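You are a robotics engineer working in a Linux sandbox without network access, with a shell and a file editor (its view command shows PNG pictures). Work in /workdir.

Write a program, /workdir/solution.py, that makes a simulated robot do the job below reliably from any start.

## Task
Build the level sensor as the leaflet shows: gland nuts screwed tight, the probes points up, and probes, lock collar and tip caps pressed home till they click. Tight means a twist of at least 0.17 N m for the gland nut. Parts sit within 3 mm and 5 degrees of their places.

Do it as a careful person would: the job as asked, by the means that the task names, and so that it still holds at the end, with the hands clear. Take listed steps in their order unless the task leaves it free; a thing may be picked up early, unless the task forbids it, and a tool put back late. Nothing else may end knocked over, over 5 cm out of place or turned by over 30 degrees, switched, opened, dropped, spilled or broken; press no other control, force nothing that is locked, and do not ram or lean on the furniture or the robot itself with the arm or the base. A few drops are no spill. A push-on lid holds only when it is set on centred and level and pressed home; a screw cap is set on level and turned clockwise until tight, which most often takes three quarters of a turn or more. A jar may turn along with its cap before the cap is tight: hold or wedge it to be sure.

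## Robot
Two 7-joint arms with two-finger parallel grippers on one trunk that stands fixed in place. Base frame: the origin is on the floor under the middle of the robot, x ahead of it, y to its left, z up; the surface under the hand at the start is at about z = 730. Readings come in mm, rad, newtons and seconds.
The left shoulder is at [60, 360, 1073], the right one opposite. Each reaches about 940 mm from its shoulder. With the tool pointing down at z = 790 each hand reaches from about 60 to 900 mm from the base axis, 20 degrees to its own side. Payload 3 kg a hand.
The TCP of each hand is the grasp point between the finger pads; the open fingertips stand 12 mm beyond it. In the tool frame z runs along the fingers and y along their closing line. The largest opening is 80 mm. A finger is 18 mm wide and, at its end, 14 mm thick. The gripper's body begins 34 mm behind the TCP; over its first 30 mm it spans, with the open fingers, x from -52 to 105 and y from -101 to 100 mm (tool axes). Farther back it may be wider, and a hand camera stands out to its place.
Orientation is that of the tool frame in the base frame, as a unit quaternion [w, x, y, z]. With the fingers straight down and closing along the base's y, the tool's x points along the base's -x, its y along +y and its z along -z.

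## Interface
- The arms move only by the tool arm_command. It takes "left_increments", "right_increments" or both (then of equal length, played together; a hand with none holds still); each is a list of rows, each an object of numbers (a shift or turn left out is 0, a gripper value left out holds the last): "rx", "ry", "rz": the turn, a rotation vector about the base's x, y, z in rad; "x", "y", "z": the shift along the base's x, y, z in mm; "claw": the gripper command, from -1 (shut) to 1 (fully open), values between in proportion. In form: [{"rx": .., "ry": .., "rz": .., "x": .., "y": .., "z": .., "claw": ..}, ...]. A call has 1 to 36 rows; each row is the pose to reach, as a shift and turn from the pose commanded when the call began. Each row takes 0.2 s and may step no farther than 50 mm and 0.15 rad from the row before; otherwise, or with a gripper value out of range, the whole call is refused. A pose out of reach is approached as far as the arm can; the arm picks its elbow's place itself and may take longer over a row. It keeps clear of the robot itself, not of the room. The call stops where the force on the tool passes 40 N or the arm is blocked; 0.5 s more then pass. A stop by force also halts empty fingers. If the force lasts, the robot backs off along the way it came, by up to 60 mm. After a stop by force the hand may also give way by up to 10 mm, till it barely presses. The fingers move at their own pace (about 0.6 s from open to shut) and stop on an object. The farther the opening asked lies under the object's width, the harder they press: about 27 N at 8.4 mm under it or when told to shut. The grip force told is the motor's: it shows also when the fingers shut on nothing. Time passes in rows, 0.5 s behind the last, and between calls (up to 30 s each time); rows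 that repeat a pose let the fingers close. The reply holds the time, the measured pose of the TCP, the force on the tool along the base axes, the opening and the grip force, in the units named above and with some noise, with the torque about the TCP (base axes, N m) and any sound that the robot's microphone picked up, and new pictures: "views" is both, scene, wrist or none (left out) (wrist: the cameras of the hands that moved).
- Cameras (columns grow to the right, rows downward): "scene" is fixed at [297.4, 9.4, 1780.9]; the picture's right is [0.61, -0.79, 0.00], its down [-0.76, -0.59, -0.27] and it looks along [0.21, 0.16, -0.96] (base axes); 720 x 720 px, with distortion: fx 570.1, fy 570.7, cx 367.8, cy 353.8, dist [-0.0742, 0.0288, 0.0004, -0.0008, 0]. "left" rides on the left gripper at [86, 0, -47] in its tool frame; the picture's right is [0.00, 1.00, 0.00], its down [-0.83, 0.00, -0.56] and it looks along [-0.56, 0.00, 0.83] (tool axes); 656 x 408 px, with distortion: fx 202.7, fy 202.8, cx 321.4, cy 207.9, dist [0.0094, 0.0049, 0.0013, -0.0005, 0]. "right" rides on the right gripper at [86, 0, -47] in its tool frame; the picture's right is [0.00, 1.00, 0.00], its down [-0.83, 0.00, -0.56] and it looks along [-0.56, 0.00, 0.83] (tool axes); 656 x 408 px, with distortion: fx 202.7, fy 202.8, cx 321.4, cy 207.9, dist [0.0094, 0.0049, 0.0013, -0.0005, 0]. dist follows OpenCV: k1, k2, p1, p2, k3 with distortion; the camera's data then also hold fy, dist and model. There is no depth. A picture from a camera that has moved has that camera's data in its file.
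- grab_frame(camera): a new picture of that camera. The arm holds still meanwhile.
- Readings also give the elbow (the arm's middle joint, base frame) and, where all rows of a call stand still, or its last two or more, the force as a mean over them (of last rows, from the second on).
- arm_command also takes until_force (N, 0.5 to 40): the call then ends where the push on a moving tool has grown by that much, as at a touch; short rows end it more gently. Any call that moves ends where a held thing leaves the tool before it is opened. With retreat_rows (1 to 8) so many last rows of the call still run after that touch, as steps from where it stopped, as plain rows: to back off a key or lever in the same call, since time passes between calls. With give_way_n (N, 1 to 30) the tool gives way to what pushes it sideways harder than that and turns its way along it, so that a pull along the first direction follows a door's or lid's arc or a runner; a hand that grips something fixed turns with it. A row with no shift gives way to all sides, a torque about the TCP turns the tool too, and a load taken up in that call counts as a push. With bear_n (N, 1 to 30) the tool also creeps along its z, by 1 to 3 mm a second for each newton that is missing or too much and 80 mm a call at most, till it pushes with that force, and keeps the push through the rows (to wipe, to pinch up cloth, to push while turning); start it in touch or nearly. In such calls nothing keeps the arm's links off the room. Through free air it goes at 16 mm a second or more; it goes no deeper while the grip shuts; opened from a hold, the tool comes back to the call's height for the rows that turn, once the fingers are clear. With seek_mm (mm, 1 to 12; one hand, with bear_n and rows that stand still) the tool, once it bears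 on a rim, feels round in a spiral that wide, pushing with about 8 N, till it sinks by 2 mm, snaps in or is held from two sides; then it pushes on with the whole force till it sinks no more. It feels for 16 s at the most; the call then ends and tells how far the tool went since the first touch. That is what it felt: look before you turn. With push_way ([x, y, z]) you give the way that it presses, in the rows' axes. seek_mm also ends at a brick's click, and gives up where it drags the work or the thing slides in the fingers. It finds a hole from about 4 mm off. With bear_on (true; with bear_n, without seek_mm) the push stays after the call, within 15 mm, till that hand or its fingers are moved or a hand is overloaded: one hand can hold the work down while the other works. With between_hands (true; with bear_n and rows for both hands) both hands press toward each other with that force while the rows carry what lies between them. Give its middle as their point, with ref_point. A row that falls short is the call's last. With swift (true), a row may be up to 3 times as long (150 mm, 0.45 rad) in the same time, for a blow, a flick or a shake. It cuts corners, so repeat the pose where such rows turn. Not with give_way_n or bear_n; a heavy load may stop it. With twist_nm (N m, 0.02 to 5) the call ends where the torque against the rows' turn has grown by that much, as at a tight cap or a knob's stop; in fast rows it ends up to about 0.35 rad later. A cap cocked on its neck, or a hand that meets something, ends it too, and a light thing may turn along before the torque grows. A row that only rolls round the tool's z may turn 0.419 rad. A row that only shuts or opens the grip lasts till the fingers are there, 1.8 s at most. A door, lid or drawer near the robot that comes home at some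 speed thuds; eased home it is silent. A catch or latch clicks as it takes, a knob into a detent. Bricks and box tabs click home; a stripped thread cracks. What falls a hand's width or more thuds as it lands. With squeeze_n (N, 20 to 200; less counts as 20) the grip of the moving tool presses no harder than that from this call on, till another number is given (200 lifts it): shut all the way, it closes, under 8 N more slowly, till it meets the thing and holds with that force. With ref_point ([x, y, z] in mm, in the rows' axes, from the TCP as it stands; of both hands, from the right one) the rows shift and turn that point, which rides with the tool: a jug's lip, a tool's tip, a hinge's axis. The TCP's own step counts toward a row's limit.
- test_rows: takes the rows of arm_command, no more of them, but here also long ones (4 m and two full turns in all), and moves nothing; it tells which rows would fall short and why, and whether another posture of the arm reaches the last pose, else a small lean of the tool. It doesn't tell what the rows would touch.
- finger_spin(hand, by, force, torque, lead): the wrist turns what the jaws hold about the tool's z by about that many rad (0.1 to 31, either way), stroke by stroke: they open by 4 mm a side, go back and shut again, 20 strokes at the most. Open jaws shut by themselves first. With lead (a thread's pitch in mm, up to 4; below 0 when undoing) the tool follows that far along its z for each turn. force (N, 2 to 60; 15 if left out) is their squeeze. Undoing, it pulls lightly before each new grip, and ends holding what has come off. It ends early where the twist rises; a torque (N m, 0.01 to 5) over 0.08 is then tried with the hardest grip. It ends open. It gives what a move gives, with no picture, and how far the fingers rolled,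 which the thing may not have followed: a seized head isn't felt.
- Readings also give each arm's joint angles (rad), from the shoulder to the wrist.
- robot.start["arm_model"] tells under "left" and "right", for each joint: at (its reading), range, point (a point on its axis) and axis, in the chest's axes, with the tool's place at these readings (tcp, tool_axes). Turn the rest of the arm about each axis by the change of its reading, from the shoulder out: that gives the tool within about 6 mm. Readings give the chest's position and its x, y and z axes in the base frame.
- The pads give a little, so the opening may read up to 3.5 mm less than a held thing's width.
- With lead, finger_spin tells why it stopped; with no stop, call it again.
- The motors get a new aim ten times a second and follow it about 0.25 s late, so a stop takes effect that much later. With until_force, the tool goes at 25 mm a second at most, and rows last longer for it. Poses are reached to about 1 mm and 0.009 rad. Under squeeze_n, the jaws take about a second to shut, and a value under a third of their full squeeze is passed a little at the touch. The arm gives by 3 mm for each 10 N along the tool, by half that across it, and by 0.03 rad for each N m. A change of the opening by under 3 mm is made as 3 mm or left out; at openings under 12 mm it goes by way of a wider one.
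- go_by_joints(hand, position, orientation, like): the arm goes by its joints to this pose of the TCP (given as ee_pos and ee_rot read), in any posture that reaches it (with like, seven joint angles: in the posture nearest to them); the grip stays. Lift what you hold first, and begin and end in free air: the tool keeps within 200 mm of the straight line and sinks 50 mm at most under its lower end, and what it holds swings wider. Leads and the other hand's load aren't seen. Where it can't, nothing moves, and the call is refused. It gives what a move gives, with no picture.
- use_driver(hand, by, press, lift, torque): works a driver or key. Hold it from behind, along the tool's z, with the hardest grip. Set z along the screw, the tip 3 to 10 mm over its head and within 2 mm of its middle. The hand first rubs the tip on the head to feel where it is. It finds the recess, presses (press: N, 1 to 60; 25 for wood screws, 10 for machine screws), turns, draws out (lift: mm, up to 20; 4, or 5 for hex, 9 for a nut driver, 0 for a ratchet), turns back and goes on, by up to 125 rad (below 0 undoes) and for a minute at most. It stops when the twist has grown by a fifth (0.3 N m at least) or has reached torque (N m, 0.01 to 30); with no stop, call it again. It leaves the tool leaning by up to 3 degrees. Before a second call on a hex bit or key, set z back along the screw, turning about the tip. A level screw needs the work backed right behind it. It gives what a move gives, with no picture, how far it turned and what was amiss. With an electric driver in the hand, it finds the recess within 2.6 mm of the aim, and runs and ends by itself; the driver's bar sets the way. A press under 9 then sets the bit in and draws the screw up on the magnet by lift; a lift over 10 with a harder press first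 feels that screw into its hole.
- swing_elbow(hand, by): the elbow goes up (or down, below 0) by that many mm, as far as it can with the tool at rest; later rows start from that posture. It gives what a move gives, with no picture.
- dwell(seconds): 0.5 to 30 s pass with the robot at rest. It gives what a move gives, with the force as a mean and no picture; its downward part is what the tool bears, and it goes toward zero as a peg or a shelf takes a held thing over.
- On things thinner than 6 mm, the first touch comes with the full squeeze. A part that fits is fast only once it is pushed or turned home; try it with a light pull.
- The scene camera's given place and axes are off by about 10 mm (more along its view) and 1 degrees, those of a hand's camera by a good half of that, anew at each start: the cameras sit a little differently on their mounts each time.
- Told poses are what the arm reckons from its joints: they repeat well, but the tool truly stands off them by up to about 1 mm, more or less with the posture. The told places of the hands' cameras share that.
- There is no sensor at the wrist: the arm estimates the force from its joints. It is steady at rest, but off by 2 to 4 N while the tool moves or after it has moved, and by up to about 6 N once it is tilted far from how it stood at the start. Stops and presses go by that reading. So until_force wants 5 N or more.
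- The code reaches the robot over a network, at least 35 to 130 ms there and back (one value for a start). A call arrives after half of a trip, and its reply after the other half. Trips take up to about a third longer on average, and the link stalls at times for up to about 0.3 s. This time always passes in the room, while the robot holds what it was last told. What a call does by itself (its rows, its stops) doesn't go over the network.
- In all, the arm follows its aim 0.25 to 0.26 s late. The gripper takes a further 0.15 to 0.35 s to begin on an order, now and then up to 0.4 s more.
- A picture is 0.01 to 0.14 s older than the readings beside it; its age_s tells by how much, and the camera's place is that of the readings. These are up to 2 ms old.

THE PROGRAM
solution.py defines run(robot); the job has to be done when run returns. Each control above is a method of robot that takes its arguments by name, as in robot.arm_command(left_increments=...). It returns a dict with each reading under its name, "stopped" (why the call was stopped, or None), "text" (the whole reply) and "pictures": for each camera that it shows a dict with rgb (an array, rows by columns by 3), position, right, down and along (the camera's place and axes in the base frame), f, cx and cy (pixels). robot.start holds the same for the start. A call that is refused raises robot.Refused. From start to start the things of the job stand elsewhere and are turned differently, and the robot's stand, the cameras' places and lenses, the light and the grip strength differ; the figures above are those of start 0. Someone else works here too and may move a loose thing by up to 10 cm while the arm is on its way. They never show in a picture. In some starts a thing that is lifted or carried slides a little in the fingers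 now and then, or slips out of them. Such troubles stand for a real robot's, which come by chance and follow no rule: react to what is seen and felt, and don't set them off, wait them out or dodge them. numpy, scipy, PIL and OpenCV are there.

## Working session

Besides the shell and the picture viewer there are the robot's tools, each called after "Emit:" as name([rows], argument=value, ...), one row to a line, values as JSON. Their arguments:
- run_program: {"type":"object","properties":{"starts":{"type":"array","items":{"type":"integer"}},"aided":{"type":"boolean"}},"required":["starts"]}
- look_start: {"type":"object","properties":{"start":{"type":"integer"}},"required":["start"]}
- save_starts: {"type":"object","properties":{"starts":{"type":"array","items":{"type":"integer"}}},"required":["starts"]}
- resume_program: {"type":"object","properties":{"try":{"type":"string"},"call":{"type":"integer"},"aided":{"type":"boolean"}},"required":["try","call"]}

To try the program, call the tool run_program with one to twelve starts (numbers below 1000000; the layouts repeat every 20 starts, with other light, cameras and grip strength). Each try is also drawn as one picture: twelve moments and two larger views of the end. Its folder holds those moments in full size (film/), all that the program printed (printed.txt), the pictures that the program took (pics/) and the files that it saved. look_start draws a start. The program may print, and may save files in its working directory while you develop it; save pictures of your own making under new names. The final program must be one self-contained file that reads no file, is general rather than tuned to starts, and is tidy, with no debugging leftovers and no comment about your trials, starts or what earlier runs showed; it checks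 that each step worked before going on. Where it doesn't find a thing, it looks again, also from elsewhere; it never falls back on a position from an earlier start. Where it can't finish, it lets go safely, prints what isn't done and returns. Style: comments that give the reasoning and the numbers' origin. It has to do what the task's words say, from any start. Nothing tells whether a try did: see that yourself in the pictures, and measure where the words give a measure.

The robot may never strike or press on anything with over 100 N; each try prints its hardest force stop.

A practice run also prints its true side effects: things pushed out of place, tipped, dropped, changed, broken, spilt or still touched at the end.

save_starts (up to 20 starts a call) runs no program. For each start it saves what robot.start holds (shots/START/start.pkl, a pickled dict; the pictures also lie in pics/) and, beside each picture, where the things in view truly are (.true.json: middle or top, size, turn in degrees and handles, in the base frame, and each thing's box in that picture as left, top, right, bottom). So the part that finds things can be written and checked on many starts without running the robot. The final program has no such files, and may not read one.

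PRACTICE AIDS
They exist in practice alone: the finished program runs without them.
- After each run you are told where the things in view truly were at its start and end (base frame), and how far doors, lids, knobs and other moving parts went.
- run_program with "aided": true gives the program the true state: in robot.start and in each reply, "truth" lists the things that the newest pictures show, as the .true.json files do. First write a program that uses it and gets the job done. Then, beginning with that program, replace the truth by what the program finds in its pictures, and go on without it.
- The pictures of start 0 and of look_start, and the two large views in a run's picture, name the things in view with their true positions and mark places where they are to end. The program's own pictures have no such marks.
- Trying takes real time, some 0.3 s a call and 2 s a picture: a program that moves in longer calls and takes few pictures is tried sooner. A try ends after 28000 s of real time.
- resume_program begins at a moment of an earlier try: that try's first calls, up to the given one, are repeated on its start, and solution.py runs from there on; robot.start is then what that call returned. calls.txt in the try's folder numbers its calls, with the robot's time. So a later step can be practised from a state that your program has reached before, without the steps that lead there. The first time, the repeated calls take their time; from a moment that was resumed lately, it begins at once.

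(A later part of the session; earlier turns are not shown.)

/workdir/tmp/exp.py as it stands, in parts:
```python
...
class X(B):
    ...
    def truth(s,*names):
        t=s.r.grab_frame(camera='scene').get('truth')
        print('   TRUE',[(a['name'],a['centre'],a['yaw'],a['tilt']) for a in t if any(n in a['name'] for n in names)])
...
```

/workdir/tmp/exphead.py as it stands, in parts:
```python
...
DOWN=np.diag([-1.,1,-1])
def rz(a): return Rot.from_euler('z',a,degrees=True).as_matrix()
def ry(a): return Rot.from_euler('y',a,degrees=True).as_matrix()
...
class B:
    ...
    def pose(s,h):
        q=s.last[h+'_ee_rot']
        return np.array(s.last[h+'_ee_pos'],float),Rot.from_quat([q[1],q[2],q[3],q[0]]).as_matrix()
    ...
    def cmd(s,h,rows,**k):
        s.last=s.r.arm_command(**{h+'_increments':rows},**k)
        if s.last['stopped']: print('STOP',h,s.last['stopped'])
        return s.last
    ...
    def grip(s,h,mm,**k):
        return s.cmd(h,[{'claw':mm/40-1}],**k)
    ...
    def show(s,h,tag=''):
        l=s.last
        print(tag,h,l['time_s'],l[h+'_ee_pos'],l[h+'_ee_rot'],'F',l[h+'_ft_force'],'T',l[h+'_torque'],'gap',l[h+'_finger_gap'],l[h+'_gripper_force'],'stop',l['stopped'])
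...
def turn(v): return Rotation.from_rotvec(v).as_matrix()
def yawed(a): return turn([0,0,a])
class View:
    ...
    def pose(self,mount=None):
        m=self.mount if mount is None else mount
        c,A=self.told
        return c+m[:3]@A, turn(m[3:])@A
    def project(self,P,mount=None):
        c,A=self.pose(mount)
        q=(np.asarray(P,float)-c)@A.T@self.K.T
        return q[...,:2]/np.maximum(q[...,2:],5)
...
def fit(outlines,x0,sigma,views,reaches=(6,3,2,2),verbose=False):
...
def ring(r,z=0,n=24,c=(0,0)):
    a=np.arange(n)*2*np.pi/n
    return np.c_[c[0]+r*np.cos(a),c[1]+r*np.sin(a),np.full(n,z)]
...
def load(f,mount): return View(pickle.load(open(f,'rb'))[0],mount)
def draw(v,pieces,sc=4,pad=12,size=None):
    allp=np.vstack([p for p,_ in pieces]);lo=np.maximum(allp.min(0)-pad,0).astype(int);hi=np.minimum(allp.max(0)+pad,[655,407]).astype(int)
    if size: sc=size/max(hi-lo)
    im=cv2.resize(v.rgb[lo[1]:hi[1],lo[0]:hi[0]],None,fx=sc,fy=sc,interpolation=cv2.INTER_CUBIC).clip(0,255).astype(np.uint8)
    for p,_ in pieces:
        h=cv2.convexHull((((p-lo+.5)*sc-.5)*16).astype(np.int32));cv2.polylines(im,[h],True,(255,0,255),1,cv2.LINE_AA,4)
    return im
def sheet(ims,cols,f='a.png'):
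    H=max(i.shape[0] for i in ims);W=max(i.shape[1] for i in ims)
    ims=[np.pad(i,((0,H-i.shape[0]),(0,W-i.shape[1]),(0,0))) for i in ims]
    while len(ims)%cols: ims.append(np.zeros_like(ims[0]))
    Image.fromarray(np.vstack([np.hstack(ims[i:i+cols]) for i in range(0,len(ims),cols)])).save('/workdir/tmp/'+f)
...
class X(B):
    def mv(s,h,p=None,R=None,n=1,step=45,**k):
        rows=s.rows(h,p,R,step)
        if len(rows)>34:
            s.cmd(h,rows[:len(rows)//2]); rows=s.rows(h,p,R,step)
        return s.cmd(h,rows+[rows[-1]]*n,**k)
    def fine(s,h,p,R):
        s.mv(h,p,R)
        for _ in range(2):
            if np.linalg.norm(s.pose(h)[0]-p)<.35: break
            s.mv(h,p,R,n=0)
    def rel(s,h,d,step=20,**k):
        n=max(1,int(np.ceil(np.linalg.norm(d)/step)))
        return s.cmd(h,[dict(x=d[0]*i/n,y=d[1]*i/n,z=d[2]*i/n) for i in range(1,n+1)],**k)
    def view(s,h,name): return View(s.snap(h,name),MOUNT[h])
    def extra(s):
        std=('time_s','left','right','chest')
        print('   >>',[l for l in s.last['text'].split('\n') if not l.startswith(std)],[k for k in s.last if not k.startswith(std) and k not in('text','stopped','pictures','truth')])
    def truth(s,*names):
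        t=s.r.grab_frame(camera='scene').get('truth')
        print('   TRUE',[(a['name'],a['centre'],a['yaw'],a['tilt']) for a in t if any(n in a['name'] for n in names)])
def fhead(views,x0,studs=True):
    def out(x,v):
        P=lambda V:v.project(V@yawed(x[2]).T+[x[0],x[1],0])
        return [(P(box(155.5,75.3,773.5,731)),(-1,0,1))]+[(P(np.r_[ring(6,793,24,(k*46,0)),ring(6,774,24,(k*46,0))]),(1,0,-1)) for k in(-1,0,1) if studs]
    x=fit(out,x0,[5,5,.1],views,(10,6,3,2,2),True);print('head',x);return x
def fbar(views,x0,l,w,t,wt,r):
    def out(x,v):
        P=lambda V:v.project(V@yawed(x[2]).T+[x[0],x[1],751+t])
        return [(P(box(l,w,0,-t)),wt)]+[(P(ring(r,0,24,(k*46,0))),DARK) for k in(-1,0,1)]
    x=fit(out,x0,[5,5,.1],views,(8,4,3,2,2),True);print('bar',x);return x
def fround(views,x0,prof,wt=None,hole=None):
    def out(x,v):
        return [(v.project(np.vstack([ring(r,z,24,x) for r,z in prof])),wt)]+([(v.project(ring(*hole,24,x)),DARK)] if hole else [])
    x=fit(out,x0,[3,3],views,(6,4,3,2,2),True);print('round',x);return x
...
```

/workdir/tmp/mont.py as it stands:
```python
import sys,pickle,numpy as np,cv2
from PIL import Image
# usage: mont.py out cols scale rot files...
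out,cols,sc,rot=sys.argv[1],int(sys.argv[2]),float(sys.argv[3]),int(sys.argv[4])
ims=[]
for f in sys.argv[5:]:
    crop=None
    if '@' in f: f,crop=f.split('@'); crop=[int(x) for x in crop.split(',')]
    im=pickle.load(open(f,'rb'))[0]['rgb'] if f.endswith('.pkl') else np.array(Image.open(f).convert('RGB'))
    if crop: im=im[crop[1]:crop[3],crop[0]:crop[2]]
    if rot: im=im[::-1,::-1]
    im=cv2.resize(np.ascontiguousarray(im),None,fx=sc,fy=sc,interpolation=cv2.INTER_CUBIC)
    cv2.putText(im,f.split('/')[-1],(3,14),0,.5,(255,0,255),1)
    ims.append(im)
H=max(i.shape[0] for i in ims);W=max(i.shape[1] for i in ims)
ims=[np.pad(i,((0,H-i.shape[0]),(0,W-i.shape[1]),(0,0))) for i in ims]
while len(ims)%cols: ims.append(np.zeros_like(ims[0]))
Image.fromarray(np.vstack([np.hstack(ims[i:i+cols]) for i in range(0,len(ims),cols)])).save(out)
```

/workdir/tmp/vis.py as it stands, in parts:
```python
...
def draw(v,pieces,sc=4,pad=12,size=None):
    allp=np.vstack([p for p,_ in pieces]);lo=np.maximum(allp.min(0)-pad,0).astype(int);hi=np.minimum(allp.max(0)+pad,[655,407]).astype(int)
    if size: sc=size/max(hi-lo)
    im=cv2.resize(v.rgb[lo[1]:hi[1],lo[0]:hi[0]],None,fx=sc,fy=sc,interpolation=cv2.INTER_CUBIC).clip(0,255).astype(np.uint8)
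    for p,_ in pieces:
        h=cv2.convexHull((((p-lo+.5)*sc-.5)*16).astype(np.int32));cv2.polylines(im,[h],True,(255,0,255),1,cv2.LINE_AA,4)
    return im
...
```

Emit:
run_program(starts=[0], aided=true)

```text
start 0: the program ran to its end; ended at 213 s after 83 calls; force stops 0; side effects: none; picture: runs/006_start0/film.png
truly, at the start (base frame, mm): sensor head middle [614.0, 273.0, 762.0], turned -13.0 degrees; flange gasket middle [491.0, 619.0, 753.0], turned -92.0 degrees; mounting plate middle [563.0, 616.0, 753.0], turned -92.0 degrees; yellow sleeve middle [645.0, -40.0, 800.0], turned -90.0 degrees; red sleeve middle [645.0, -95.0, 800.0], turned -90.0 degrees; green sleeve middle [645.0, 15.0, 800.0], turned -90.0 degrees; spacer bar middle [575.0, 35.0, 755.0], turned -90.0 degrees; gland nut middle [528.0, 70.0, 748.0], turned 132.0 degrees; ground probe middle [641.0, 699.0, 842.0], turned -92.0 degrees; tip cap middle [483.0, -65.0, 750.0], turned -90.0 degrees; gland nut middle [728.0, 63.0, 739.0], turned -113.0 degrees; ground probe middle [639.0, 649.0, 842.0], turned -92.0 degrees; tip cap middle [473.0, -143.0, 736.0], turned -89.0 degrees; gland nut middle [702.0, -39.0, 742.0], turned -87.0 degrees; ground probe middle [637.0, 599.0, 842.0], turned -92.0 degrees; tip cap middle [612.0, -118.0, 745.0], turned 35.0 degrees
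truly, at the end (base frame, mm): sensor head middle [511.0, 226.0, 762.0], turned 0.0 degrees; flange gasket middle [501.0, 226.0, 776.0], turned 0.0 degrees; mounting plate middle [590.0, 615.0, 753.0], turned -89.0 degrees; yellow sleeve middle [645.0, -40.0, 800.0], turned -90.0 degrees; red sleeve middle [645.0, -95.0, 800.0], turned -90.0 degrees; green sleeve middle [645.0, 15.0, 800.0], turned -90.0 degrees; spacer bar middle [575.0, 35.0, 755.0], turned -90.0 degrees; gland nut middle [502.0, 226.0, 792.0], turned 71.0 degrees; ground probe middle [665.0, 704.0, 842.0], turned -88.0 degrees; tip cap middle [483.0, -65.0, 750.0], turned -90.0 degrees; gland nut middle [728.0, 63.0, 739.0], turned -113.0 degrees; ground probe middle [668.0, 655.0, 842.0], turned -88.0 degrees; gland nut middle [702.0, -39.0, 742.0], turned -87.0 degrees; ground probe middle [671.0, 606.0, 842.0], turned -109.0 degrees; tip cap middle [613.0, -116.0, 745.0], turned 46.0 degrees; lock collar middle [514.0, -68.0, 744.0], turned -134.0 degrees
90.0, 615.0, 753.0], -89.0, 0)]
n 80 in 0.71 rms 0.358 sd [0.16 0.14]
round [529.1   70.07]
grip right 77.2 [529.4, 69.6, 758.1] [0.0, 0.0, 1.0, 0.0] F [-0.4, 0.1, -1.3] T [-0.03, -0.02, 0.16] gap 22.7 26.5 stop None
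n 296 in 0.86 rms 0.511 sd [0.13 0.08 0.  ]
head [500.11 225.3    0.01]
STOP right stopped in row 4 (right hand): the force on the tool changed by as much as was asked; the commanded pose now lies on the row's line, as far along as the tool got
on stud right 85.4 [500.4, 224.8, 812.6] [0.0, 0.708, -0.706, -0.001] F [-0.4, -0.4, -1.7] T [0.02, -0.07, 0.1] gap 22.7 26.7 stop stopped in row 4 (right hand): the force on the tool changed by as much as was asked; the commanded pose now lies on the row's line, as far along as the tool got
   >> ["stopped in row 4 (right hand): the force on the tool changed by as much as was asked; the commanded pose now lies on the row's line, as far along as the tool got"] ['stopped in row 4 (right hand)']
zt 19.100000000000023
   TRUE [('gland nut', [501.0, 223.0, 803.0], -137.0, 2), ('gland nut', [728.0, 63.0, 739.0], -113.0, 0), ('gland nut', [702.0, -39.0, 742.0], -87.0, 90)]
spin right 125.5 [500.7, 226.6, 810.0] [-0.002, 0.483, 0.875, -0.005] F [0.3, -0.9, -0.3] T [0.09, -0.08, 0.1] gap 36.5 0.0 stop None
   >> ['fingers rolled: 12.008', 'strokes: 5'] ['fingers rolled', 'strokes']
   TRUE [('sensor head', [511.0, 226.0, 762.0], 0.0, 0), ('gland nut', [501.0, 226.0, 796.0], -103.0, 0), ('gland nut', [728.0, 63.0, 739.0], -113.0, 0), ('gland nut', [702.0, -39.0, 742.0], -87.0, 90)]
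spin right 174.6 [501.0, 226.1, 807.7] [-0.005, 0.221, 0.975, -0.001] F [-0.4, -0.2, -0.7] T [0.01, -0.22, 0.14] gap 35.6 0.1 stop None
   >> ['fingers rolled: 12.008', 'strokes: 5'] ['fingers rolled', 'strokes']
   TRUE [('sensor head', [511.0, 226.0, 762.0], 0.0, 0), ('gland nut', [501.0, 226.0, 793.0], -70.0, 0), ('gland nut', [728.0, 63.0, 739.0], -113.0, 0), ('gland nut', [702.0, -39.0, 742.0], -87.0, 90)]
spin right 211.1 [501.9, 225.7, 806.9] [-0.009, -0.403, 0.915, 0.0] F [-1.0, 0.8, -1.3] T [-0.14, -0.21, -0.02] gap 35.6 0.1 stop it turns too hard, or the strokes slip, at about 0.24 N m
   >> ['fingers rolled: 4.8', 'strokes: 4', 'stopped: it turns too hard, or the strokes slip, at about 0.24 N m'] ['fingers rolled', 'strokes']
   TRUE [('sensor head', [511.0, 226.0, 762.0], 0.0, 0), ('gland nut', [502.0, 226.0, 792.0], 71.0, 0), ('gland nut', [728.0, 63.0, 739.0], -113.0, 0), ('gland nut', [702.0, -39.0, 742.0], -87.0, 90)]
```

```bash
cd /workdir; cat runs/006*/printed.txt | cut -c1-400 | head -48
```

```text
n 396 in 0.94 rms 0.344 sd [0.08 0.06 0.  ]
head [604.36 274.32  -0.22]
STOP left stopped in row 3 (left hand): the force on the tool changed by as much as was asked; the commanded pose now lies on the row's line, as far along as the tool got
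n 424 in 0.97 rms 0.324 sd [0.04 0.05 0.  ]
head [500.56 224.1    0.  ]
n 387 in 0.99 rms 0.285 sd [0.05 0.04 0.  ]
bar [491.53 617.24  -1.6 ]
down left 25.9 [491.4, 616.7, 760.0] [-0.002, 0.718, 0.696, 0.003] F [-0.6, 0.5, 0.0] T [-0.27, -0.05, 0.19] gap 53.9 0.0 stop None
grip left 27.6 [491.1, 616.7, 759.9] [0.0, 0.718, 0.696, -0.001] F [0.0, 0.5, 0.4] T [-0.23, -0.09, 0.18] gap 39.6 26.9 stop None
over left 35.1 [500.9, 225.5, 809.1] [0.002, -0.004, 1.0, 0.002] F [-0.6, 0.8, 1.2] T [-0.26, -0.13, -0.12] gap 39.6 26.8 stop None
STOP left stopped in row 6 (left hand): the force on the tool changed by as much as was asked; the commanded pose now lies on the row's line, as far along as the tool got
set left 37.3 [500.7, 225.1, 786.8] [0.002, -0.004, 1.0, 0.001] F [-1.3, 1.7, 1.2] T [-0.29, -0.28, 0.09] gap 39.6 26.9 stop stopped in row 6 (left hand): the force on the tool changed by as much as was asked; the commanded pose now lies on the row's line, as far along as the tool got
   >> ["stopped in row 6 (left hand): the force on the tool changed by as much as was asked; the commanded pose now lies on the row's line, as far along as the tool got"] ['stopped in row 6 (left hand)']
   >> [] []
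   TRUE [('sensor head', [510.0, 226.0, 762.0], 0.0, 0), ('flange gasket', [500.0, 226.0, 776.0], 0.0, 0), ('mounting plate', [563.0, 616.0, 753.0], -92.0, 0)]
n 297 in 0.42 rms 0.484 sd [0.09 0.19 0.  ]
bar [566.45 611.92  -1.59]
STOP left stopped in row 2 (left hand): the force on the tool changed by as much as was asked; the commanded pose now lies on the row's line, as far along as the tool got
down left 51.0 [567.4, 611.7, 768.8] [0.001, 0.714, 0.7, 0.0] F [-1.4, 1.0, 1.7] T [-0.27, -0.21, -0.06] gap 63.6 0.0 stop stopped in row 2 (left hand): the force on the tool changed by as much as was asked; the commanded pose now lies on the row's line, as far along as the tool got
grip left 52.4 [567.6, 611.7, 768.9] [0.001, 0.714, 0.7, 0.0] F [-1.6, 1.2, 1.8] T [-0.26, -0.23, -0.07] gap 0.0 20.4 stop None
over left 59.9 [500.4, 223.7, 818.0] [0.003, 0.001, 1.0, 0.001] F [-0.1, 0.6, 1.1] T [-0.16, -0.09, -0.05] gap 0.0 20.9 stop None
STOP left stopped in row 5 (left hand): the force on the tool changed by as much as was asked; the commanded pose now lies on the row's line, as far along as the tool got
set left 61.5 [500.3, 223.3, 806.7] [0.003, 0.001, 1.0, 0.001] F [-1.1, 1.1, 1.1] T [-0.2, -0.18, 0.06] gap 0.0 21.1 stop stopped in row 5 (left hand): the force on the tool changed by as much as was asked; the commanded pose now lies on the row's line, as far along as the tool got
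   >> ["stopped in row 5 (left hand): the force on the tool changed by as much as was asked; the commanded pose now lies on the row's line, as far along as the tool got"] ['stopped in row 5 (left hand)']
   >> [] []
   TRUE [('sensor head', [510.0, 226.0, 762.0], 0.0, 0), ('flange gasket', [500.0, 226.0, 776.0], 0.0, 0), ('mounting plate', [590.0, 615.0, 753.0], -89.0, 0)]
n 80 in 0.71 rms 0.358 sd [0.16 0.14]
round [529.1   70.07]
grip right 77.2 [529.4, 69.6, 758.1] [0.0, 0.0, 1.0, 0.0] F [-0.4, 0.1, -1.3] T [-0.03, -0.02, 0.16] gap 22.7 26.5 stop None
n 296 in 0.86 rms 0.511 sd [0.13 0.08 0.  ]
head [500.11 225.3    0.01]
STOP right stopped in row 4 (right hand): the force on the tool changed by as much as was asked; the commanded pose now lies on the row's line, as far along as the tool got
on stud right 85.4 [500.4, 224.8, 812.6] [0.0, 0.708, -0.706, -0.001] F [-0.4, -0.4, -1.7] T [0.02, -0.07, 0.1] gap 22.7 26.7 stop stopped in row 4 (right hand): the force on the tool changed by as much as was asked; the commanded pose now lies on the row's line, as far along as the tool got
   >> ["stopped in row 4 (right hand): the force on the tool changed by as much as was asked; the commanded pose now lies on the row's line, as far along as the tool got"] ['stopped in row 4 (right hand)']
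zt 19.100000000000023
   TRUE [('gland nut', [501.0, 223.0, 803.0], -137.0, 2), ('gland nut', [728.0, 63.0, 739.0], -113.0, 0), ('gland nut', [702.0, -39.0, 742.0], -87.0, 90)]
spin right 125.5 [500.7, 226.6, 810.0] [-0.002, 0.483, 0.875, -0.005] F [0.3, -0.9, -0.3] T [0.09, -0.08, 0.1] gap 36.5 0.0 stop None
   >> ['fingers rolled: 12.008', 'strokes: 5'] ['fingers rolled', 'strokes']
   TRUE [('sensor head', [511.0, 226.0, 762.0], 0.0, 0), ('gland nut', [501.0, 226.0, 796.0], -103.0, 0), ('gland nut', [728.0, 63.0, 739.0], -113.0, 0), ('gland nut', [702.0, -39.0, 742.0], -87.0, 90)]
spin right 174.6 [501.0, 226.1, 807.7] [-0.005, 0.221, 0.975, -0.001] F [-0.4, -0.2, -0.7] T [0.01, -0.22, 0.14] gap 35.6 0.1 stop None
   >> ['fingers rolled: 12.008', 'strokes: 5'] ['fingers rolled', 'strokes']
   TRUE [('sensor head', [511.0, 226.0, 762.0], 0.0, 0), ('gland nut', [501.0, 226.0, 793.0], -70.0, 0), ('gland nut', [728.0, 63.0, 739.0], -113.0, 0), ('gland nut', [702.0, -39.0, 742.0], -87.0, 90)]
spin right 211.1 [501.9, 225.7, 806.9] [-0.009, -0.403, 0.915, 0.0] F [-1.0, 0.8, -1.3] T [-0.14, -0.21, -0.02] gap 35.6 0.1 stop it turns too hard, or the strokes slip, at about 0.24 N m
   >> ['fingers rolled: 4.8', 'strokes: 4', 'stopped: it turns too hard, or the strokes slip, at about 0.24 N m'] ['fingers rolled', 'strokes']
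   TRUE [('sensor head', [511.0, 226.0, 762.0], 0.0, 0), ('gland nut', [502.0, 226.0, 792.0], 71.0, 0), ('gland nut', [728.0, 63.0, 739.0], -113.0, 0), ('gland nut', [702.0, -39.0, 742.0], -87.0, 90)]
```

```bash
cd /workdir/runs/006_start0; python3 ../../tmp/mont.py ../../tmp/a.png 3 0.9 1 gasket1.pkl gasket2.pkl gasket3.pkl plate0.pkl nut0.pkl nut2.pkl nut3.pkl nut4.pkl film/02*@0,50,656,458; ls film
```

```text
00_0s.png
01_13s.png
02_26s.png
03_40s.png
04_47s.png
05_58s.png
06_70s.png
07_82s.png
08_126s.png
09_175s.png
10_211s.png
11_213s.pngTraceback (most recent call last):
  File "/workdir/runs/006_start0/../../tmp/mont.py", line 9, in <module>
    im=pickle.load(open(f,'rb'))[0]['rgb'] if f.endswith('.pkl') else np.array(Image.open(f).convert('RGB'))
                                                                               ~~~~~~~~~~^^^
    fp = builtins.open(filename, "rb")
FileNotFoundError: [Errno 2] No such file or directory: 'film/02*'
```

View /workdir/tmp/a.png

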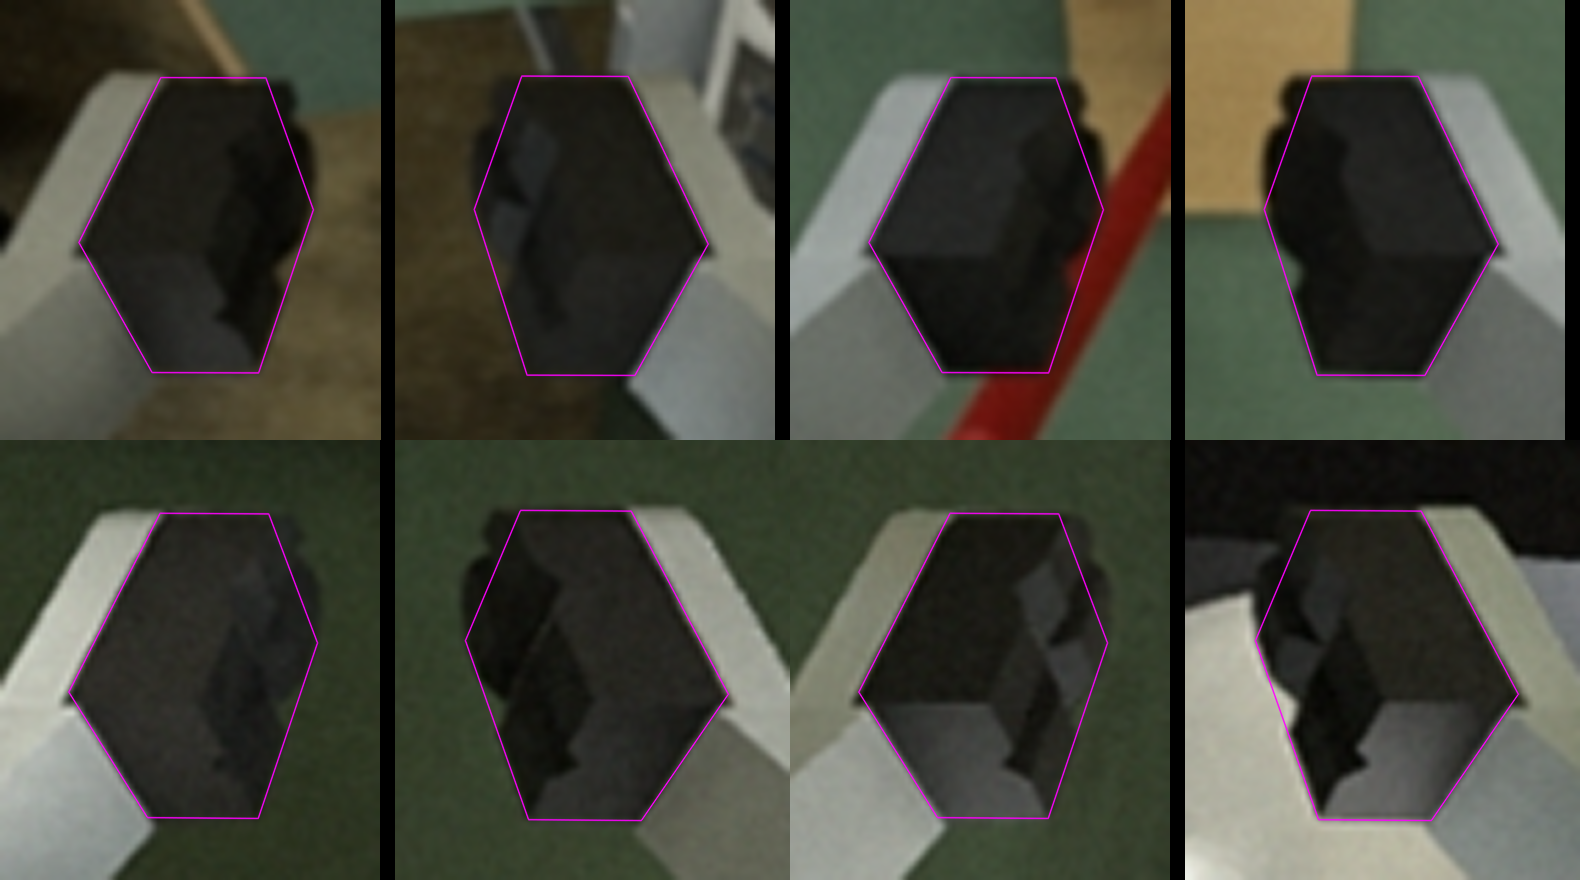

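```bash
cd /workdir/runs/006_start0; python3 ../../tmp/mont.py ../../tmp/a.png 3 0.85 1 gasket1.pkl gasket2.pkl gasket3.pkl plate0.pkl nut0.pkl nut2.pkl nut3.pkl nut4.pkl plate2.pkl; cat calls.txt | tr '\n' ';' | sed 's/arm_command/a/g; s/grab_frame/g/g'
```

```text
1 1.8 s a;2 1.9 s g;3 3.1 s a;4 3.9 s a;5 4.7 s a;6 6.5 s a;7 8.3 s a;8 9.5 s a;9 11.1 s a;10 13.0 s a;11 14.0 s a;12 15.0 s a;13 16.0 s a;14 16.0 s g;15 19.3 s a;16 20.3 s a;17 20.3 s g;18 21.6 s a;19 22.6 s a;20 23.3 s a;21 24.1 s a;22 25.9 s a;23 27.6 s a;24 28.8 s a;25 28.9 s g;26 30.3 s a;27 33.5 s a;28 34.3 s a;29 35.1 s a;30 35.2 s g;31 37.3 s a;32 38.4 s a;33 39.6 s a;34 39.7 s g;35 39.8 s g;36 43.0 s a;37 44.2 s a;38 44.3 s g;39 46.6 s a;40 47.6 s a;41 48.4 s a;42 49.2 s a;43 51.0 s a;44 52.4 s a;45 53.6 s a;46 53.7 s g;47 55.1 s a;48 58.3 s a;49 59.1 s a;50 59.9 s a;51 59.9 s g;52 61.5 s a;53 62.9 s a;54 64.1 s a;55 64.2 s g;56 64.3 s g;57 66.5 s a;58 68.8 s a;59 70.2 s a;60 71.6 s a;61 71.7 s g;62 72.7 s a;63 73.5 s a;64 74.3 s a;65 75.7 s a;66 77.2 s a;67 78.4 s a;68 78.5 s g;69 81.7 s a;70 81.8 s g;71 83.0 s a;72 83.9 s a;73 84.0 s g;74 85.4 s a;75 85.5 s g;76 125.5 s finger_spin;77 125.6 s g;78 174.6 s finger_spin;79 174.7 s g;80 211.1 s finger_spin;81 211.2 s g;82 212.4 s a;83 212.5 s g;
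```

View /workdir/tmp/a.png

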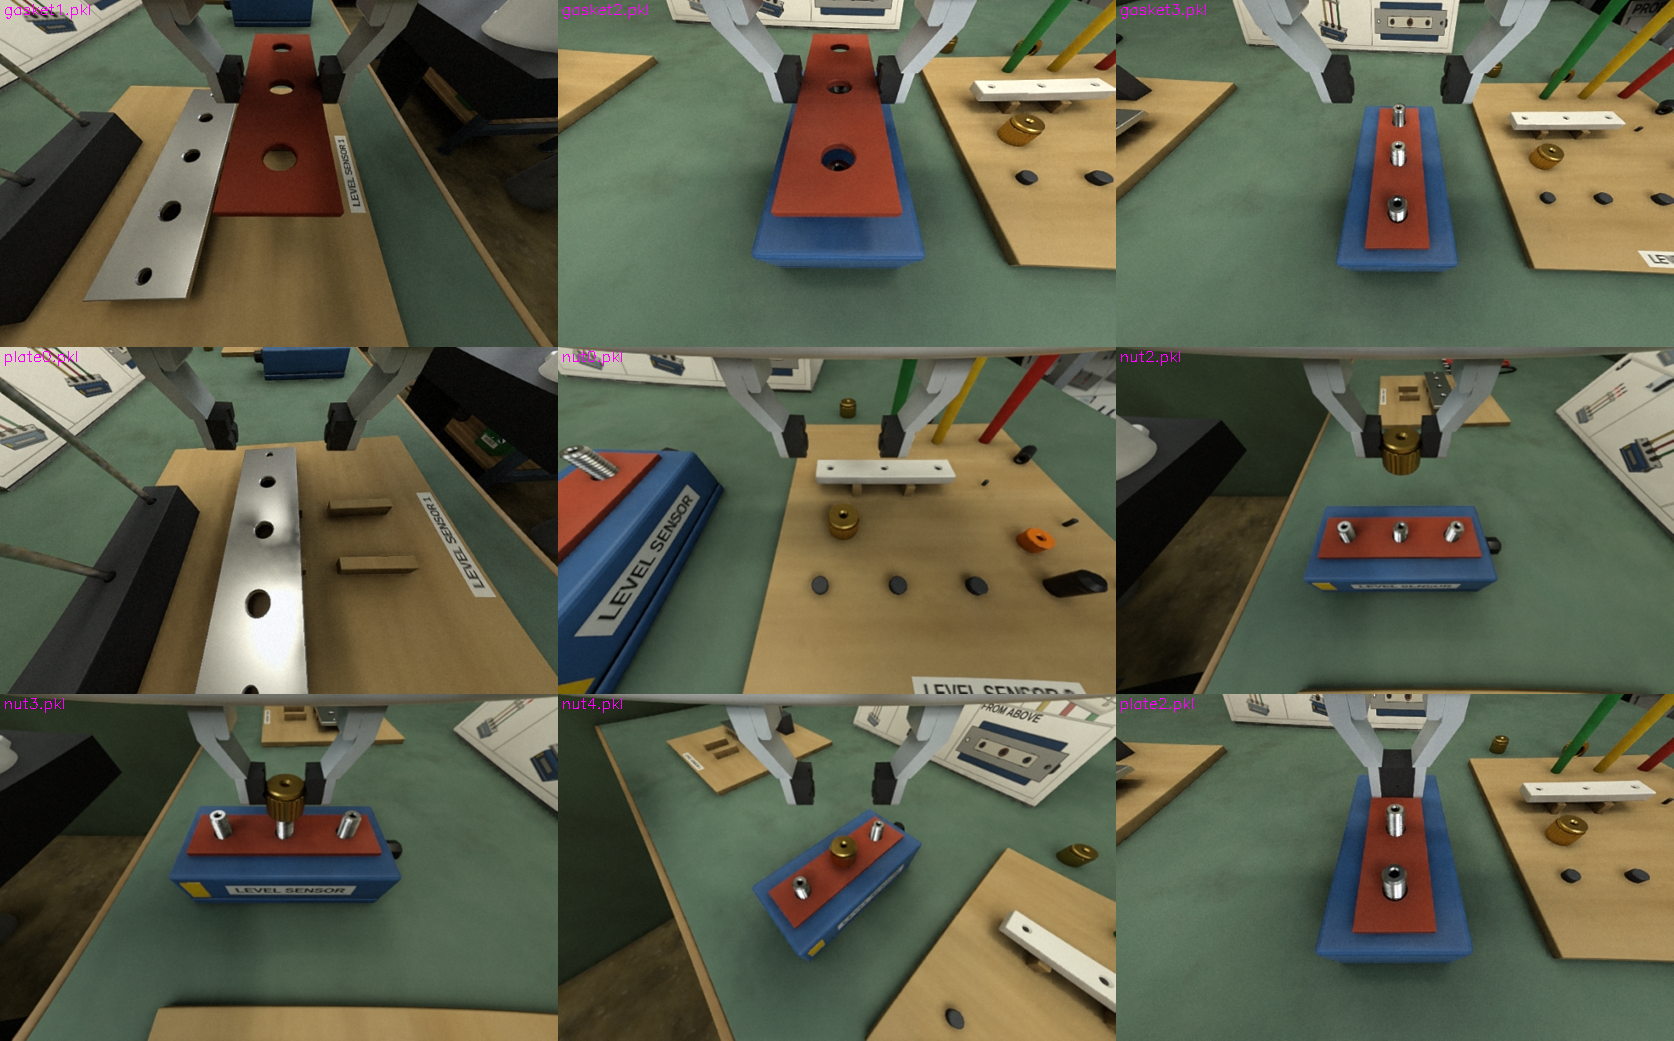

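```bash
cd /workdir
cd tmp; cat > meas2.py <<'E'
from vis import *
np.set_printoptions(suppress=True,precision=2,linewidth=150)
mL=np.load('mountL.npy');mR=np.load('mountR.npy')
R=[load(f'../runs/005_start0/calR{i}.pkl',mR) for i in range(6)]+[load(f'../runs/004_start0/b2_{i}.pkl',mR) for i in range(5)]+[load('../runs/006_start0/nut0.pkl',mR)]
DARK=(-.4,-.4,-.2)
ims=[]
def rev(views,c,z0,x0,prof,w,hole=None,show=(0,2,7,8,10)):
    def out(x,v):
        o=[(v.project(np.vstack([ring(r,z0+z,24,x[:2]) for r,z in prof(x[2:])])),w)]
        if hole: r,z=hole(x[2:]);o.append((v.project(ring(r,z0+z,24,x[:2])),DARK))
        return o
    x=fit(out,c+x0,[2,2]+[1]*len(x0),views,(4,3,2,2,1.5),True);print(x)
    ims.extend(draw(views[i],out(x,views[i]),size=330,pad=6) for i in show)
rev(R,[528,70],739,[12,14,10.5,18,2.6],lambda x:[(x[0],0),(x[0],x[1]),(x[2],x[3])],None,lambda x:(x[4],x[3]))
rev(R,[514,-68],739,[8,10,2.5],lambda x:[(x[0],0),(x[0],x[1])],(1,-1,0),lambda x:(x[2],x[1]))
rev(R,[483,-65],739,[6,18,4,22],lambda x:[(x[0],0),(x[0],x[1]),(x[2],x[3])],DARK,show=(0,4,7,8,9))
rev(R,[645,-95],739,[6,122,2.5],lambda x:[(x[0],0),(x[0],x[1])],(1,-1,0),lambda x:(x[2],x[1]),show=(0,2,4,5,6))
sheet(ims,5)
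E
python3 meas2.py
```

```text
n 842 in 0.83 rms 0.482 sd [0.07 0.08 0.06 0.66 0.13 0.13 0.1 ]
[527.91  69.98  11.72  13.75  10.61  18.14   2.99]
n 610 in 0.83 rms 0.497 sd [0.08 0.07 0.06 0.15 0.09]
[514.39 -68.17   7.72  10.13   2.25]
n 422 in 0.85 rms 0.461 sd [0.06 0.07 0.05 0.26 0.59 0.53]
[483.84 -65.     5.73  19.59   3.7   22.17]
n 941 in 0.9 rms 0.426 sd [0.13 0.07 0.04 0.17 0.17]
[645.09 -94.6    5.7  121.93   2.16]
```

View /workdir/tmp/a.png

```text
read_image /workdir/tmp/a.png failed: ret.returncode=1, ret.stderr=b'convert: the picture is 1650x13036 pixels; each side may be at most 4096\n'
```

```bash
cd /workdir/tmp; python3 - <<'E'
s=open('vis.py').read()
s=s.replace("    if size: sc=size/max(hi-lo)\n","    if (hi<=lo+2).any(): return np.zeros((10,10,3),np.uint8)\n    if size: sc=size/max(hi-lo)\n")
open('vis.py','w').write(s)
E
python3 meas2.py >/dev/null
```

```text
(no output)
```

View /workdir/tmp/a.png

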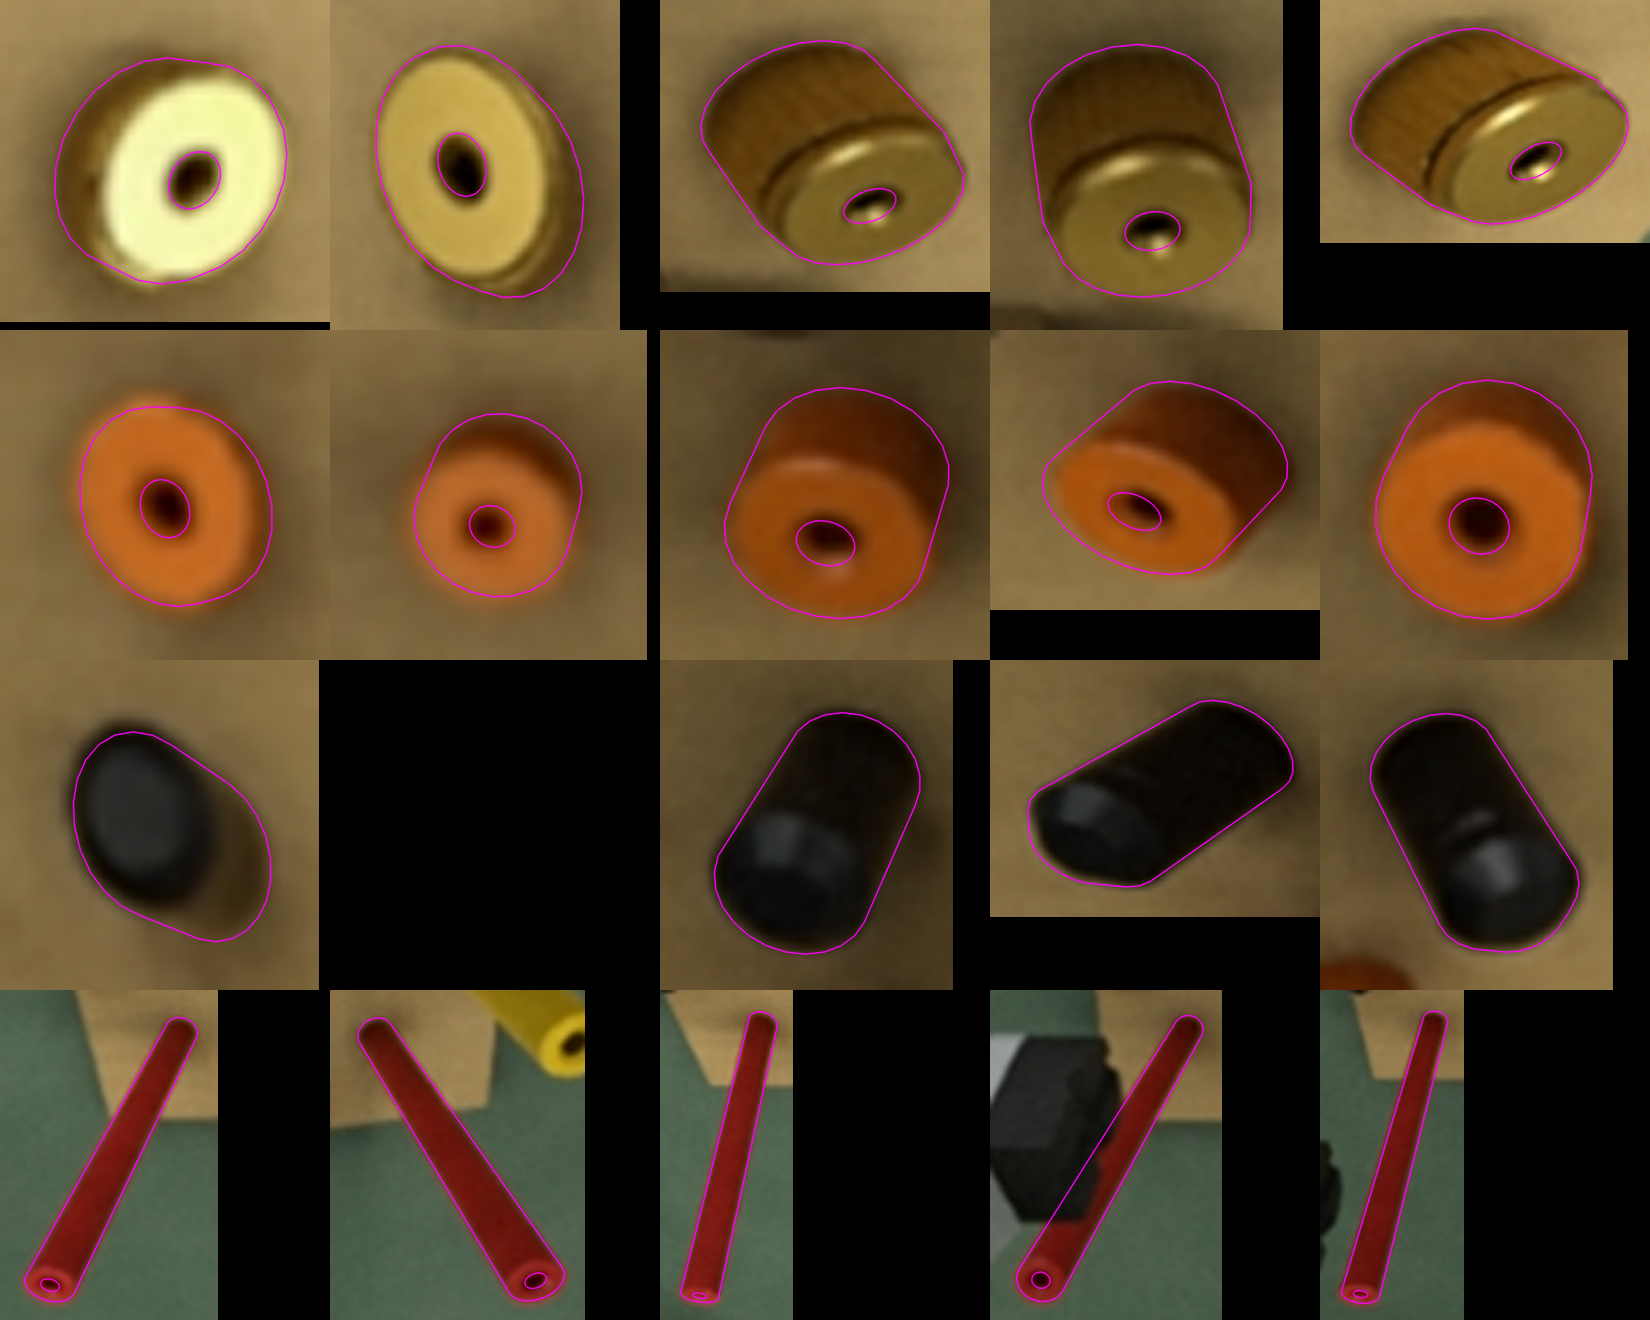

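```bash
cd /workdir
cat tmp/exphead.py > solution.py; cat >> solution.py <<'E'
def nutp(z): return [(11.8,z),(11.8,z+14),(10.7,z+18)]
def run(robot):
    b=X(robot); L='left'; Rr='right'
    b.last=robot.dwell(seconds=.5)
    h=np.array([500.6,224.3,0])
    R=rz(-92)@DOWN
    b.grip(L,66); b.mv(L,[563,440,850],R); b.mv(L,[561,555,830],R)
    x=fbar([b.view(L,'plate0')],[563.6,614.6,np.radians(-92)],183,49.5,5,None,6.6)
    R=yawed(x[2])@DOWN; g=np.r_[x[:2],0]-58*R[:,0]
    b.fine(L,g+[0,0,790],R); b.rel(L,[0,0,-32],until_force=8); b.show(L,'down'); b.last=robot.dwell(seconds=1); b.show(L,'empty'); b.grip(L,0); zt=b.pose(L)[0][2]-751
    b.rel(L,[0,0,60]); b.last=robot.dwell(seconds=1); b.show(L,'lifted'); b.view(L,'plate1'); b.truth('plate','probe')
    b.mv(L,[540,430,850],R)
    R=yawed(h[2])@DOWN
    b.fine(L,np.r_[h[:2],800+zt]-58*R[:,0],R); b.view(L,'plate2'); b.truth('plate')
    b.rel(L,[0,0,-22],step=5,until_force=5); b.show(L,'set')
    b.grip(L,62); b.rel(L,[0,0,60]); b.view(L,'plate3'); b.truth('head','gasket','plate')
    b.mv(L,[450,500,1000],DOWN)
    # lying nut: closed end faces away from the board
    b.grip(Rr,40); b.mv(Rr,[640,-39,930],rz(90)@DOWN); R=rz(183)@DOWN; b.mv(Rr,[702,-39,930],R); b.mv(Rr,[702,-39,800],R); b.show(Rr); b.view(Rr,'lie0')
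    b.rel(Rr,[0,0,-55],until_force=8); b.grip(Rr,0); b.show(Rr,'grip'); b.rel(Rr,[0,0,180],step=45); b.view(Rr,'lie1')
    b.mv(Rr,[520,-150,930],rz(90)@DOWN); R=rz(0)@ry(58)@DOWN; b.mv(Rr,[520,-210,900],rz(0)@DOWN); b.mv(Rr,[520,-210,790],R); b.show(Rr,'tilted'); b.truth('nut')
    b.rel(Rr,[0,0,-48],step=10,until_force=5); b.show(Rr,'down'); b.truth('nut'); b.grip(Rr,44); b.rel(Rr,[0,0,80],step=40); b.truth('nut')
    b.mv(Rr,[520,-210,900],DOWN)
    t=[a for a in robot.grab_frame(camera='scene')['truth'] if 'nut' in a['name']]
    for k,a in enumerate(sorted(t,key=lambda a:a['centre'][0])):
        c=a['centre']; z0=c[2]-9; R=DOWN if k<2 else rz(90)@DOWN
        if k==2: R=rz(135)@DOWN
        b.grip(Rr,40); b.mv(Rr,[c[0],c[1],900],R); b.mv(Rr,[c[0],c[1],z0+70],R)
        x=fround([b.view(Rr,f'nut{k}a')],c[:2],nutp(z0),None,(2.9,z0+18))
        b.fine(Rr,[x[0],x[1],z0+40],R); b.rel(Rr,[0,0,-22],until_force=8); b.grip(Rr,0); zt=b.pose(Rr)[0][2]-z0
        b.rel(Rr,[0,0,140],step=45)
        R=rz(90)@DOWN
        b.mv(Rr,[500,245,900],R); b.mv(Rr,[500,245,860],R); h=fhead([b.view(Rr,f'nut{k}b')],h,False)
        s=np.r_[h[:2],0]+yawed(h[2])@[46*(k-1),0,0]
        b.fine(Rr,s+[0,0,800+zt],R); b.view(Rr,f'nut{k}c')
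        b.rel(Rr,[0,0,-15],step=3,until_force=5); b.show(Rr,'on stud'); print('bottom',b.pose(Rr)[0][2]-zt); b.truth('nut')
        if k==1:
            for i in range(7):
                b.grip(Rr,32); b.cmd(Rr,[{'rz':.4*j} for j in range(1,6)] if i==0 else [{'rz':.4*j} for j in range(1,11)]); b.grip(Rr,0)
                b.cmd(Rr,[{'rz':-.4*j,'z':-.095*j} for j in range(1,11)],twist_nm=.2); b.show(Rr,'stroke'); b.truth('nut')
                if b.last['stopped'] and i>2: break
        for i in range(2):
            b.last=robot.finger_spin(hand=Rr,by=31,force=15,torque=.25,lead=1.5); b.show(Rr,'spin'); b.extra(); b.truth('nut','head')
            if b.last['stopped']: break
        b.rel(Rr,[0,0,90],step=45); b.view(Rr,f'nut{k}d'); print(b.last['right_joint angles']); b.mv(Rr,None,rz(60)@DOWN)
E
```

```text
(no output)
```

Emit:
resume_program(try="006_start0", call=35, aided=true)

```text
start 0: the program ran to its end; ended at 475 s after 153 calls; force stops 2, the hardest at 40 N; side effects: none; picture: runs/007_start0/film.png
truly, at the start (base frame, mm): sensor head middle [614.0, 273.0, 762.0], turned -13.0 degrees; flange gasket middle [491.0, 619.0, 753.0], turned -92.0 degrees; mounting plate middle [563.0, 616.0, 753.0], turned -92.0 degrees; yellow sleeve middle [645.0, -40.0, 800.0], turned -90.0 degrees; red sleeve middle [645.0, -95.0, 800.0], turned -90.0 degrees; green sleeve middle [645.0, 15.0, 800.0], turned -90.0 degrees; spacer bar middle [575.0, 35.0, 755.0], turned -90.0 degrees; gland nut middle [528.0, 70.0, 748.0], turned 132.0 degrees; ground probe middle [641.0, 699.0, 842.0], turned -92.0 degrees; tip cap middle [483.0, -65.0, 750.0], turned -90.0 degrees; gland nut middle [728.0, 63.0, 739.0], turned -113.0 degrees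; ground probe middle [639.0, 649.0, 842.0], turned -92.0 degrees; tip cap middle [473.0, -143.0, 736.0], turned -89.0 degrees; gland nut middle [702.0, -39.0, 742.0], turned -87.0 degrees; ground probe middle [637.0, 599.0, 842.0], turned -92.0 degrees; tip cap middle [612.0, -118.0, 745.0], turned 35.0 degrees
truly, at the end (base frame, mm): sensor head middle [509.0, 224.0, 762.0], turned 0.0 degrees; mounting plate middle [498.0, 224.0, 780.0], turned 0.0 degrees; yellow sleeve middle [645.0, -40.0, 800.0], turned -87.0 degrees; red sleeve middle [645.0, -95.0, 800.0], turned -90.0 degrees; green sleeve middle [645.0, 15.0, 800.0], turned -90.0 degrees; spacer bar middle [575.0, 35.0, 755.0], turned -90.0 degrees; gland nut middle [453.0, 224.0, 792.0], turned -145.0 degrees; ground probe middle [641.0, 699.0, 842.0], turned -92.0 degrees; gland nut middle [545.0, 224.0, 792.0], turned -169.0 degrees; ground probe middle [639.0, 649.0, 842.0], turned -92.0 degrees; gland nut middle [702.0, -39.0, 742.0], turned -87.0 degrees; ground probe middle [637.0, 599.0, 842.0], turned -92.0 degrees; tip cap middle [613.0, -116.0, 745.0], turned 46.0 degrees; sleeve board middle [555.0, -5.0, 754.0], turned -90.0 degrees; rod board middle [553.0, 617.0, 751.0], turned -92.0 degrees; level sensor leaflet middle [910.0, 327.0, 863.0], turned -94.0 degrees
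54.0, 224.0, 792.0], -144.0, 0), ('gland nut', [728.0, 63.0, 739.0], -113.0, 0), ('gland nut', [702.0, -39.0, 742.0], -87.0, 90)]
spin right 315.5 [499.1, 225.2, 829.6] [0.001, 0.211, 0.978, -0.002] F [-1.0, 0.7, 0.4] T [-0.08, -0.17, -0.04] gap 0.0 21.0 stop the jaws are shut, and hold nothing
   >> ['stops so far: 2, the hardest at 40 N', 'fingers rolled: 0.0', 'strokes: 0', 'stopped: the jaws are shut, and hold nothing'] ['stops so far', 'fingers rolled', 'strokes']
   TRUE [('sensor head', [509.0, 225.0, 762.0], 1.0, 0), ('gland nut', [454.0, 224.0, 792.0], -144.0, 0), ('gland nut', [728.0, 63.0, 739.0], -113.0, 0), ('gland nut', [702.0, -39.0, 742.0], -87.0, 90)]
[0.929, 0.728, 0.0, 1.386, -0.003, 1.03, 1.354]
n 75 in 0.87 rms 0.339 sd [0.16 0.16]
round [727.71  62.72]
n 236 in 0.91 rms 0.462 sd [0.19 0.07 0.  ]
head [498.9  224.29   0.02]
STOP right stopped in row 5 (right hand): the force on the tool changed by as much as was asked; the commanded pose now lies on the row's line, as far along as the tool got
on stud right 339.9 [545.5, 224.9, 807.1] [-0.001, -0.705, 0.709, 0.002] F [-0.5, 0.0, -0.4] T [-0.08, -0.2, 0.1] gap 22.9 27.0 stop stopped in row 5 (right hand): the force on the tool changed by as much as was asked; the commanded pose now lies on the row's line, as far along as the tool got
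bottom 788.8000000000001
   TRUE [('gland nut', [454.0, 224.0, 792.0], -144.0, 0), ('gland nut', [546.0, 225.0, 798.0], -160.0, 0), ('gland nut', [702.0, -39.0, 742.0], -87.0, 90)]
spin right 403.2 [545.1, 224.8, 802.4] [-0.002, 0.507, 0.862, -0.001] F [-0.4, 1.0, -0.4] T [-0.18, -0.15, 0.03] gap 37.0 0.1 stop None
   >> ['stops so far: 2, the hardest at 40 N', 'fingers rolled: 18.326', 'strokes: 7'] ['stops so far', 'fingers rolled', 'strokes']
   TRUE [('sensor head', [509.0, 225.0, 762.0], 0.0, 0), ('gland nut', [453.0, 224.0, 792.0], -144.0, 0), ('gland nut', [545.0, 225.0, 794.0], -134.0, 0), ('gland nut', [702.0, -39.0, 742.0], -87.0, 90)]
spin right 469.8 [545.0, 223.9, 800.0] [-0.002, 0.51, 0.86, 0.001] F [-0.3, -0.3, -0.5] T [-0.04, -0.14, 0.06] gap 36.1 0.1 stop None
   >> ['stops so far: 2, the hardest at 40 N', 'fingers rolled: 15.708', 'strokes: 6'] ['stops so far', 'fingers rolled', 'strokes']
   TRUE [('sensor head', [509.0, 224.0, 762.0], 0.0, 0), ('gland nut', [453.0, 224.0, 792.0], -145.0, 0), ('gland nut', [545.0, 224.0, 792.0], -169.0, 0), ('gland nut', [702.0, -39.0, 742.0], -87.0, 90)]
[0.981, 0.881, -0.157, 1.206, 0.145, 1.061, 1.88]
```

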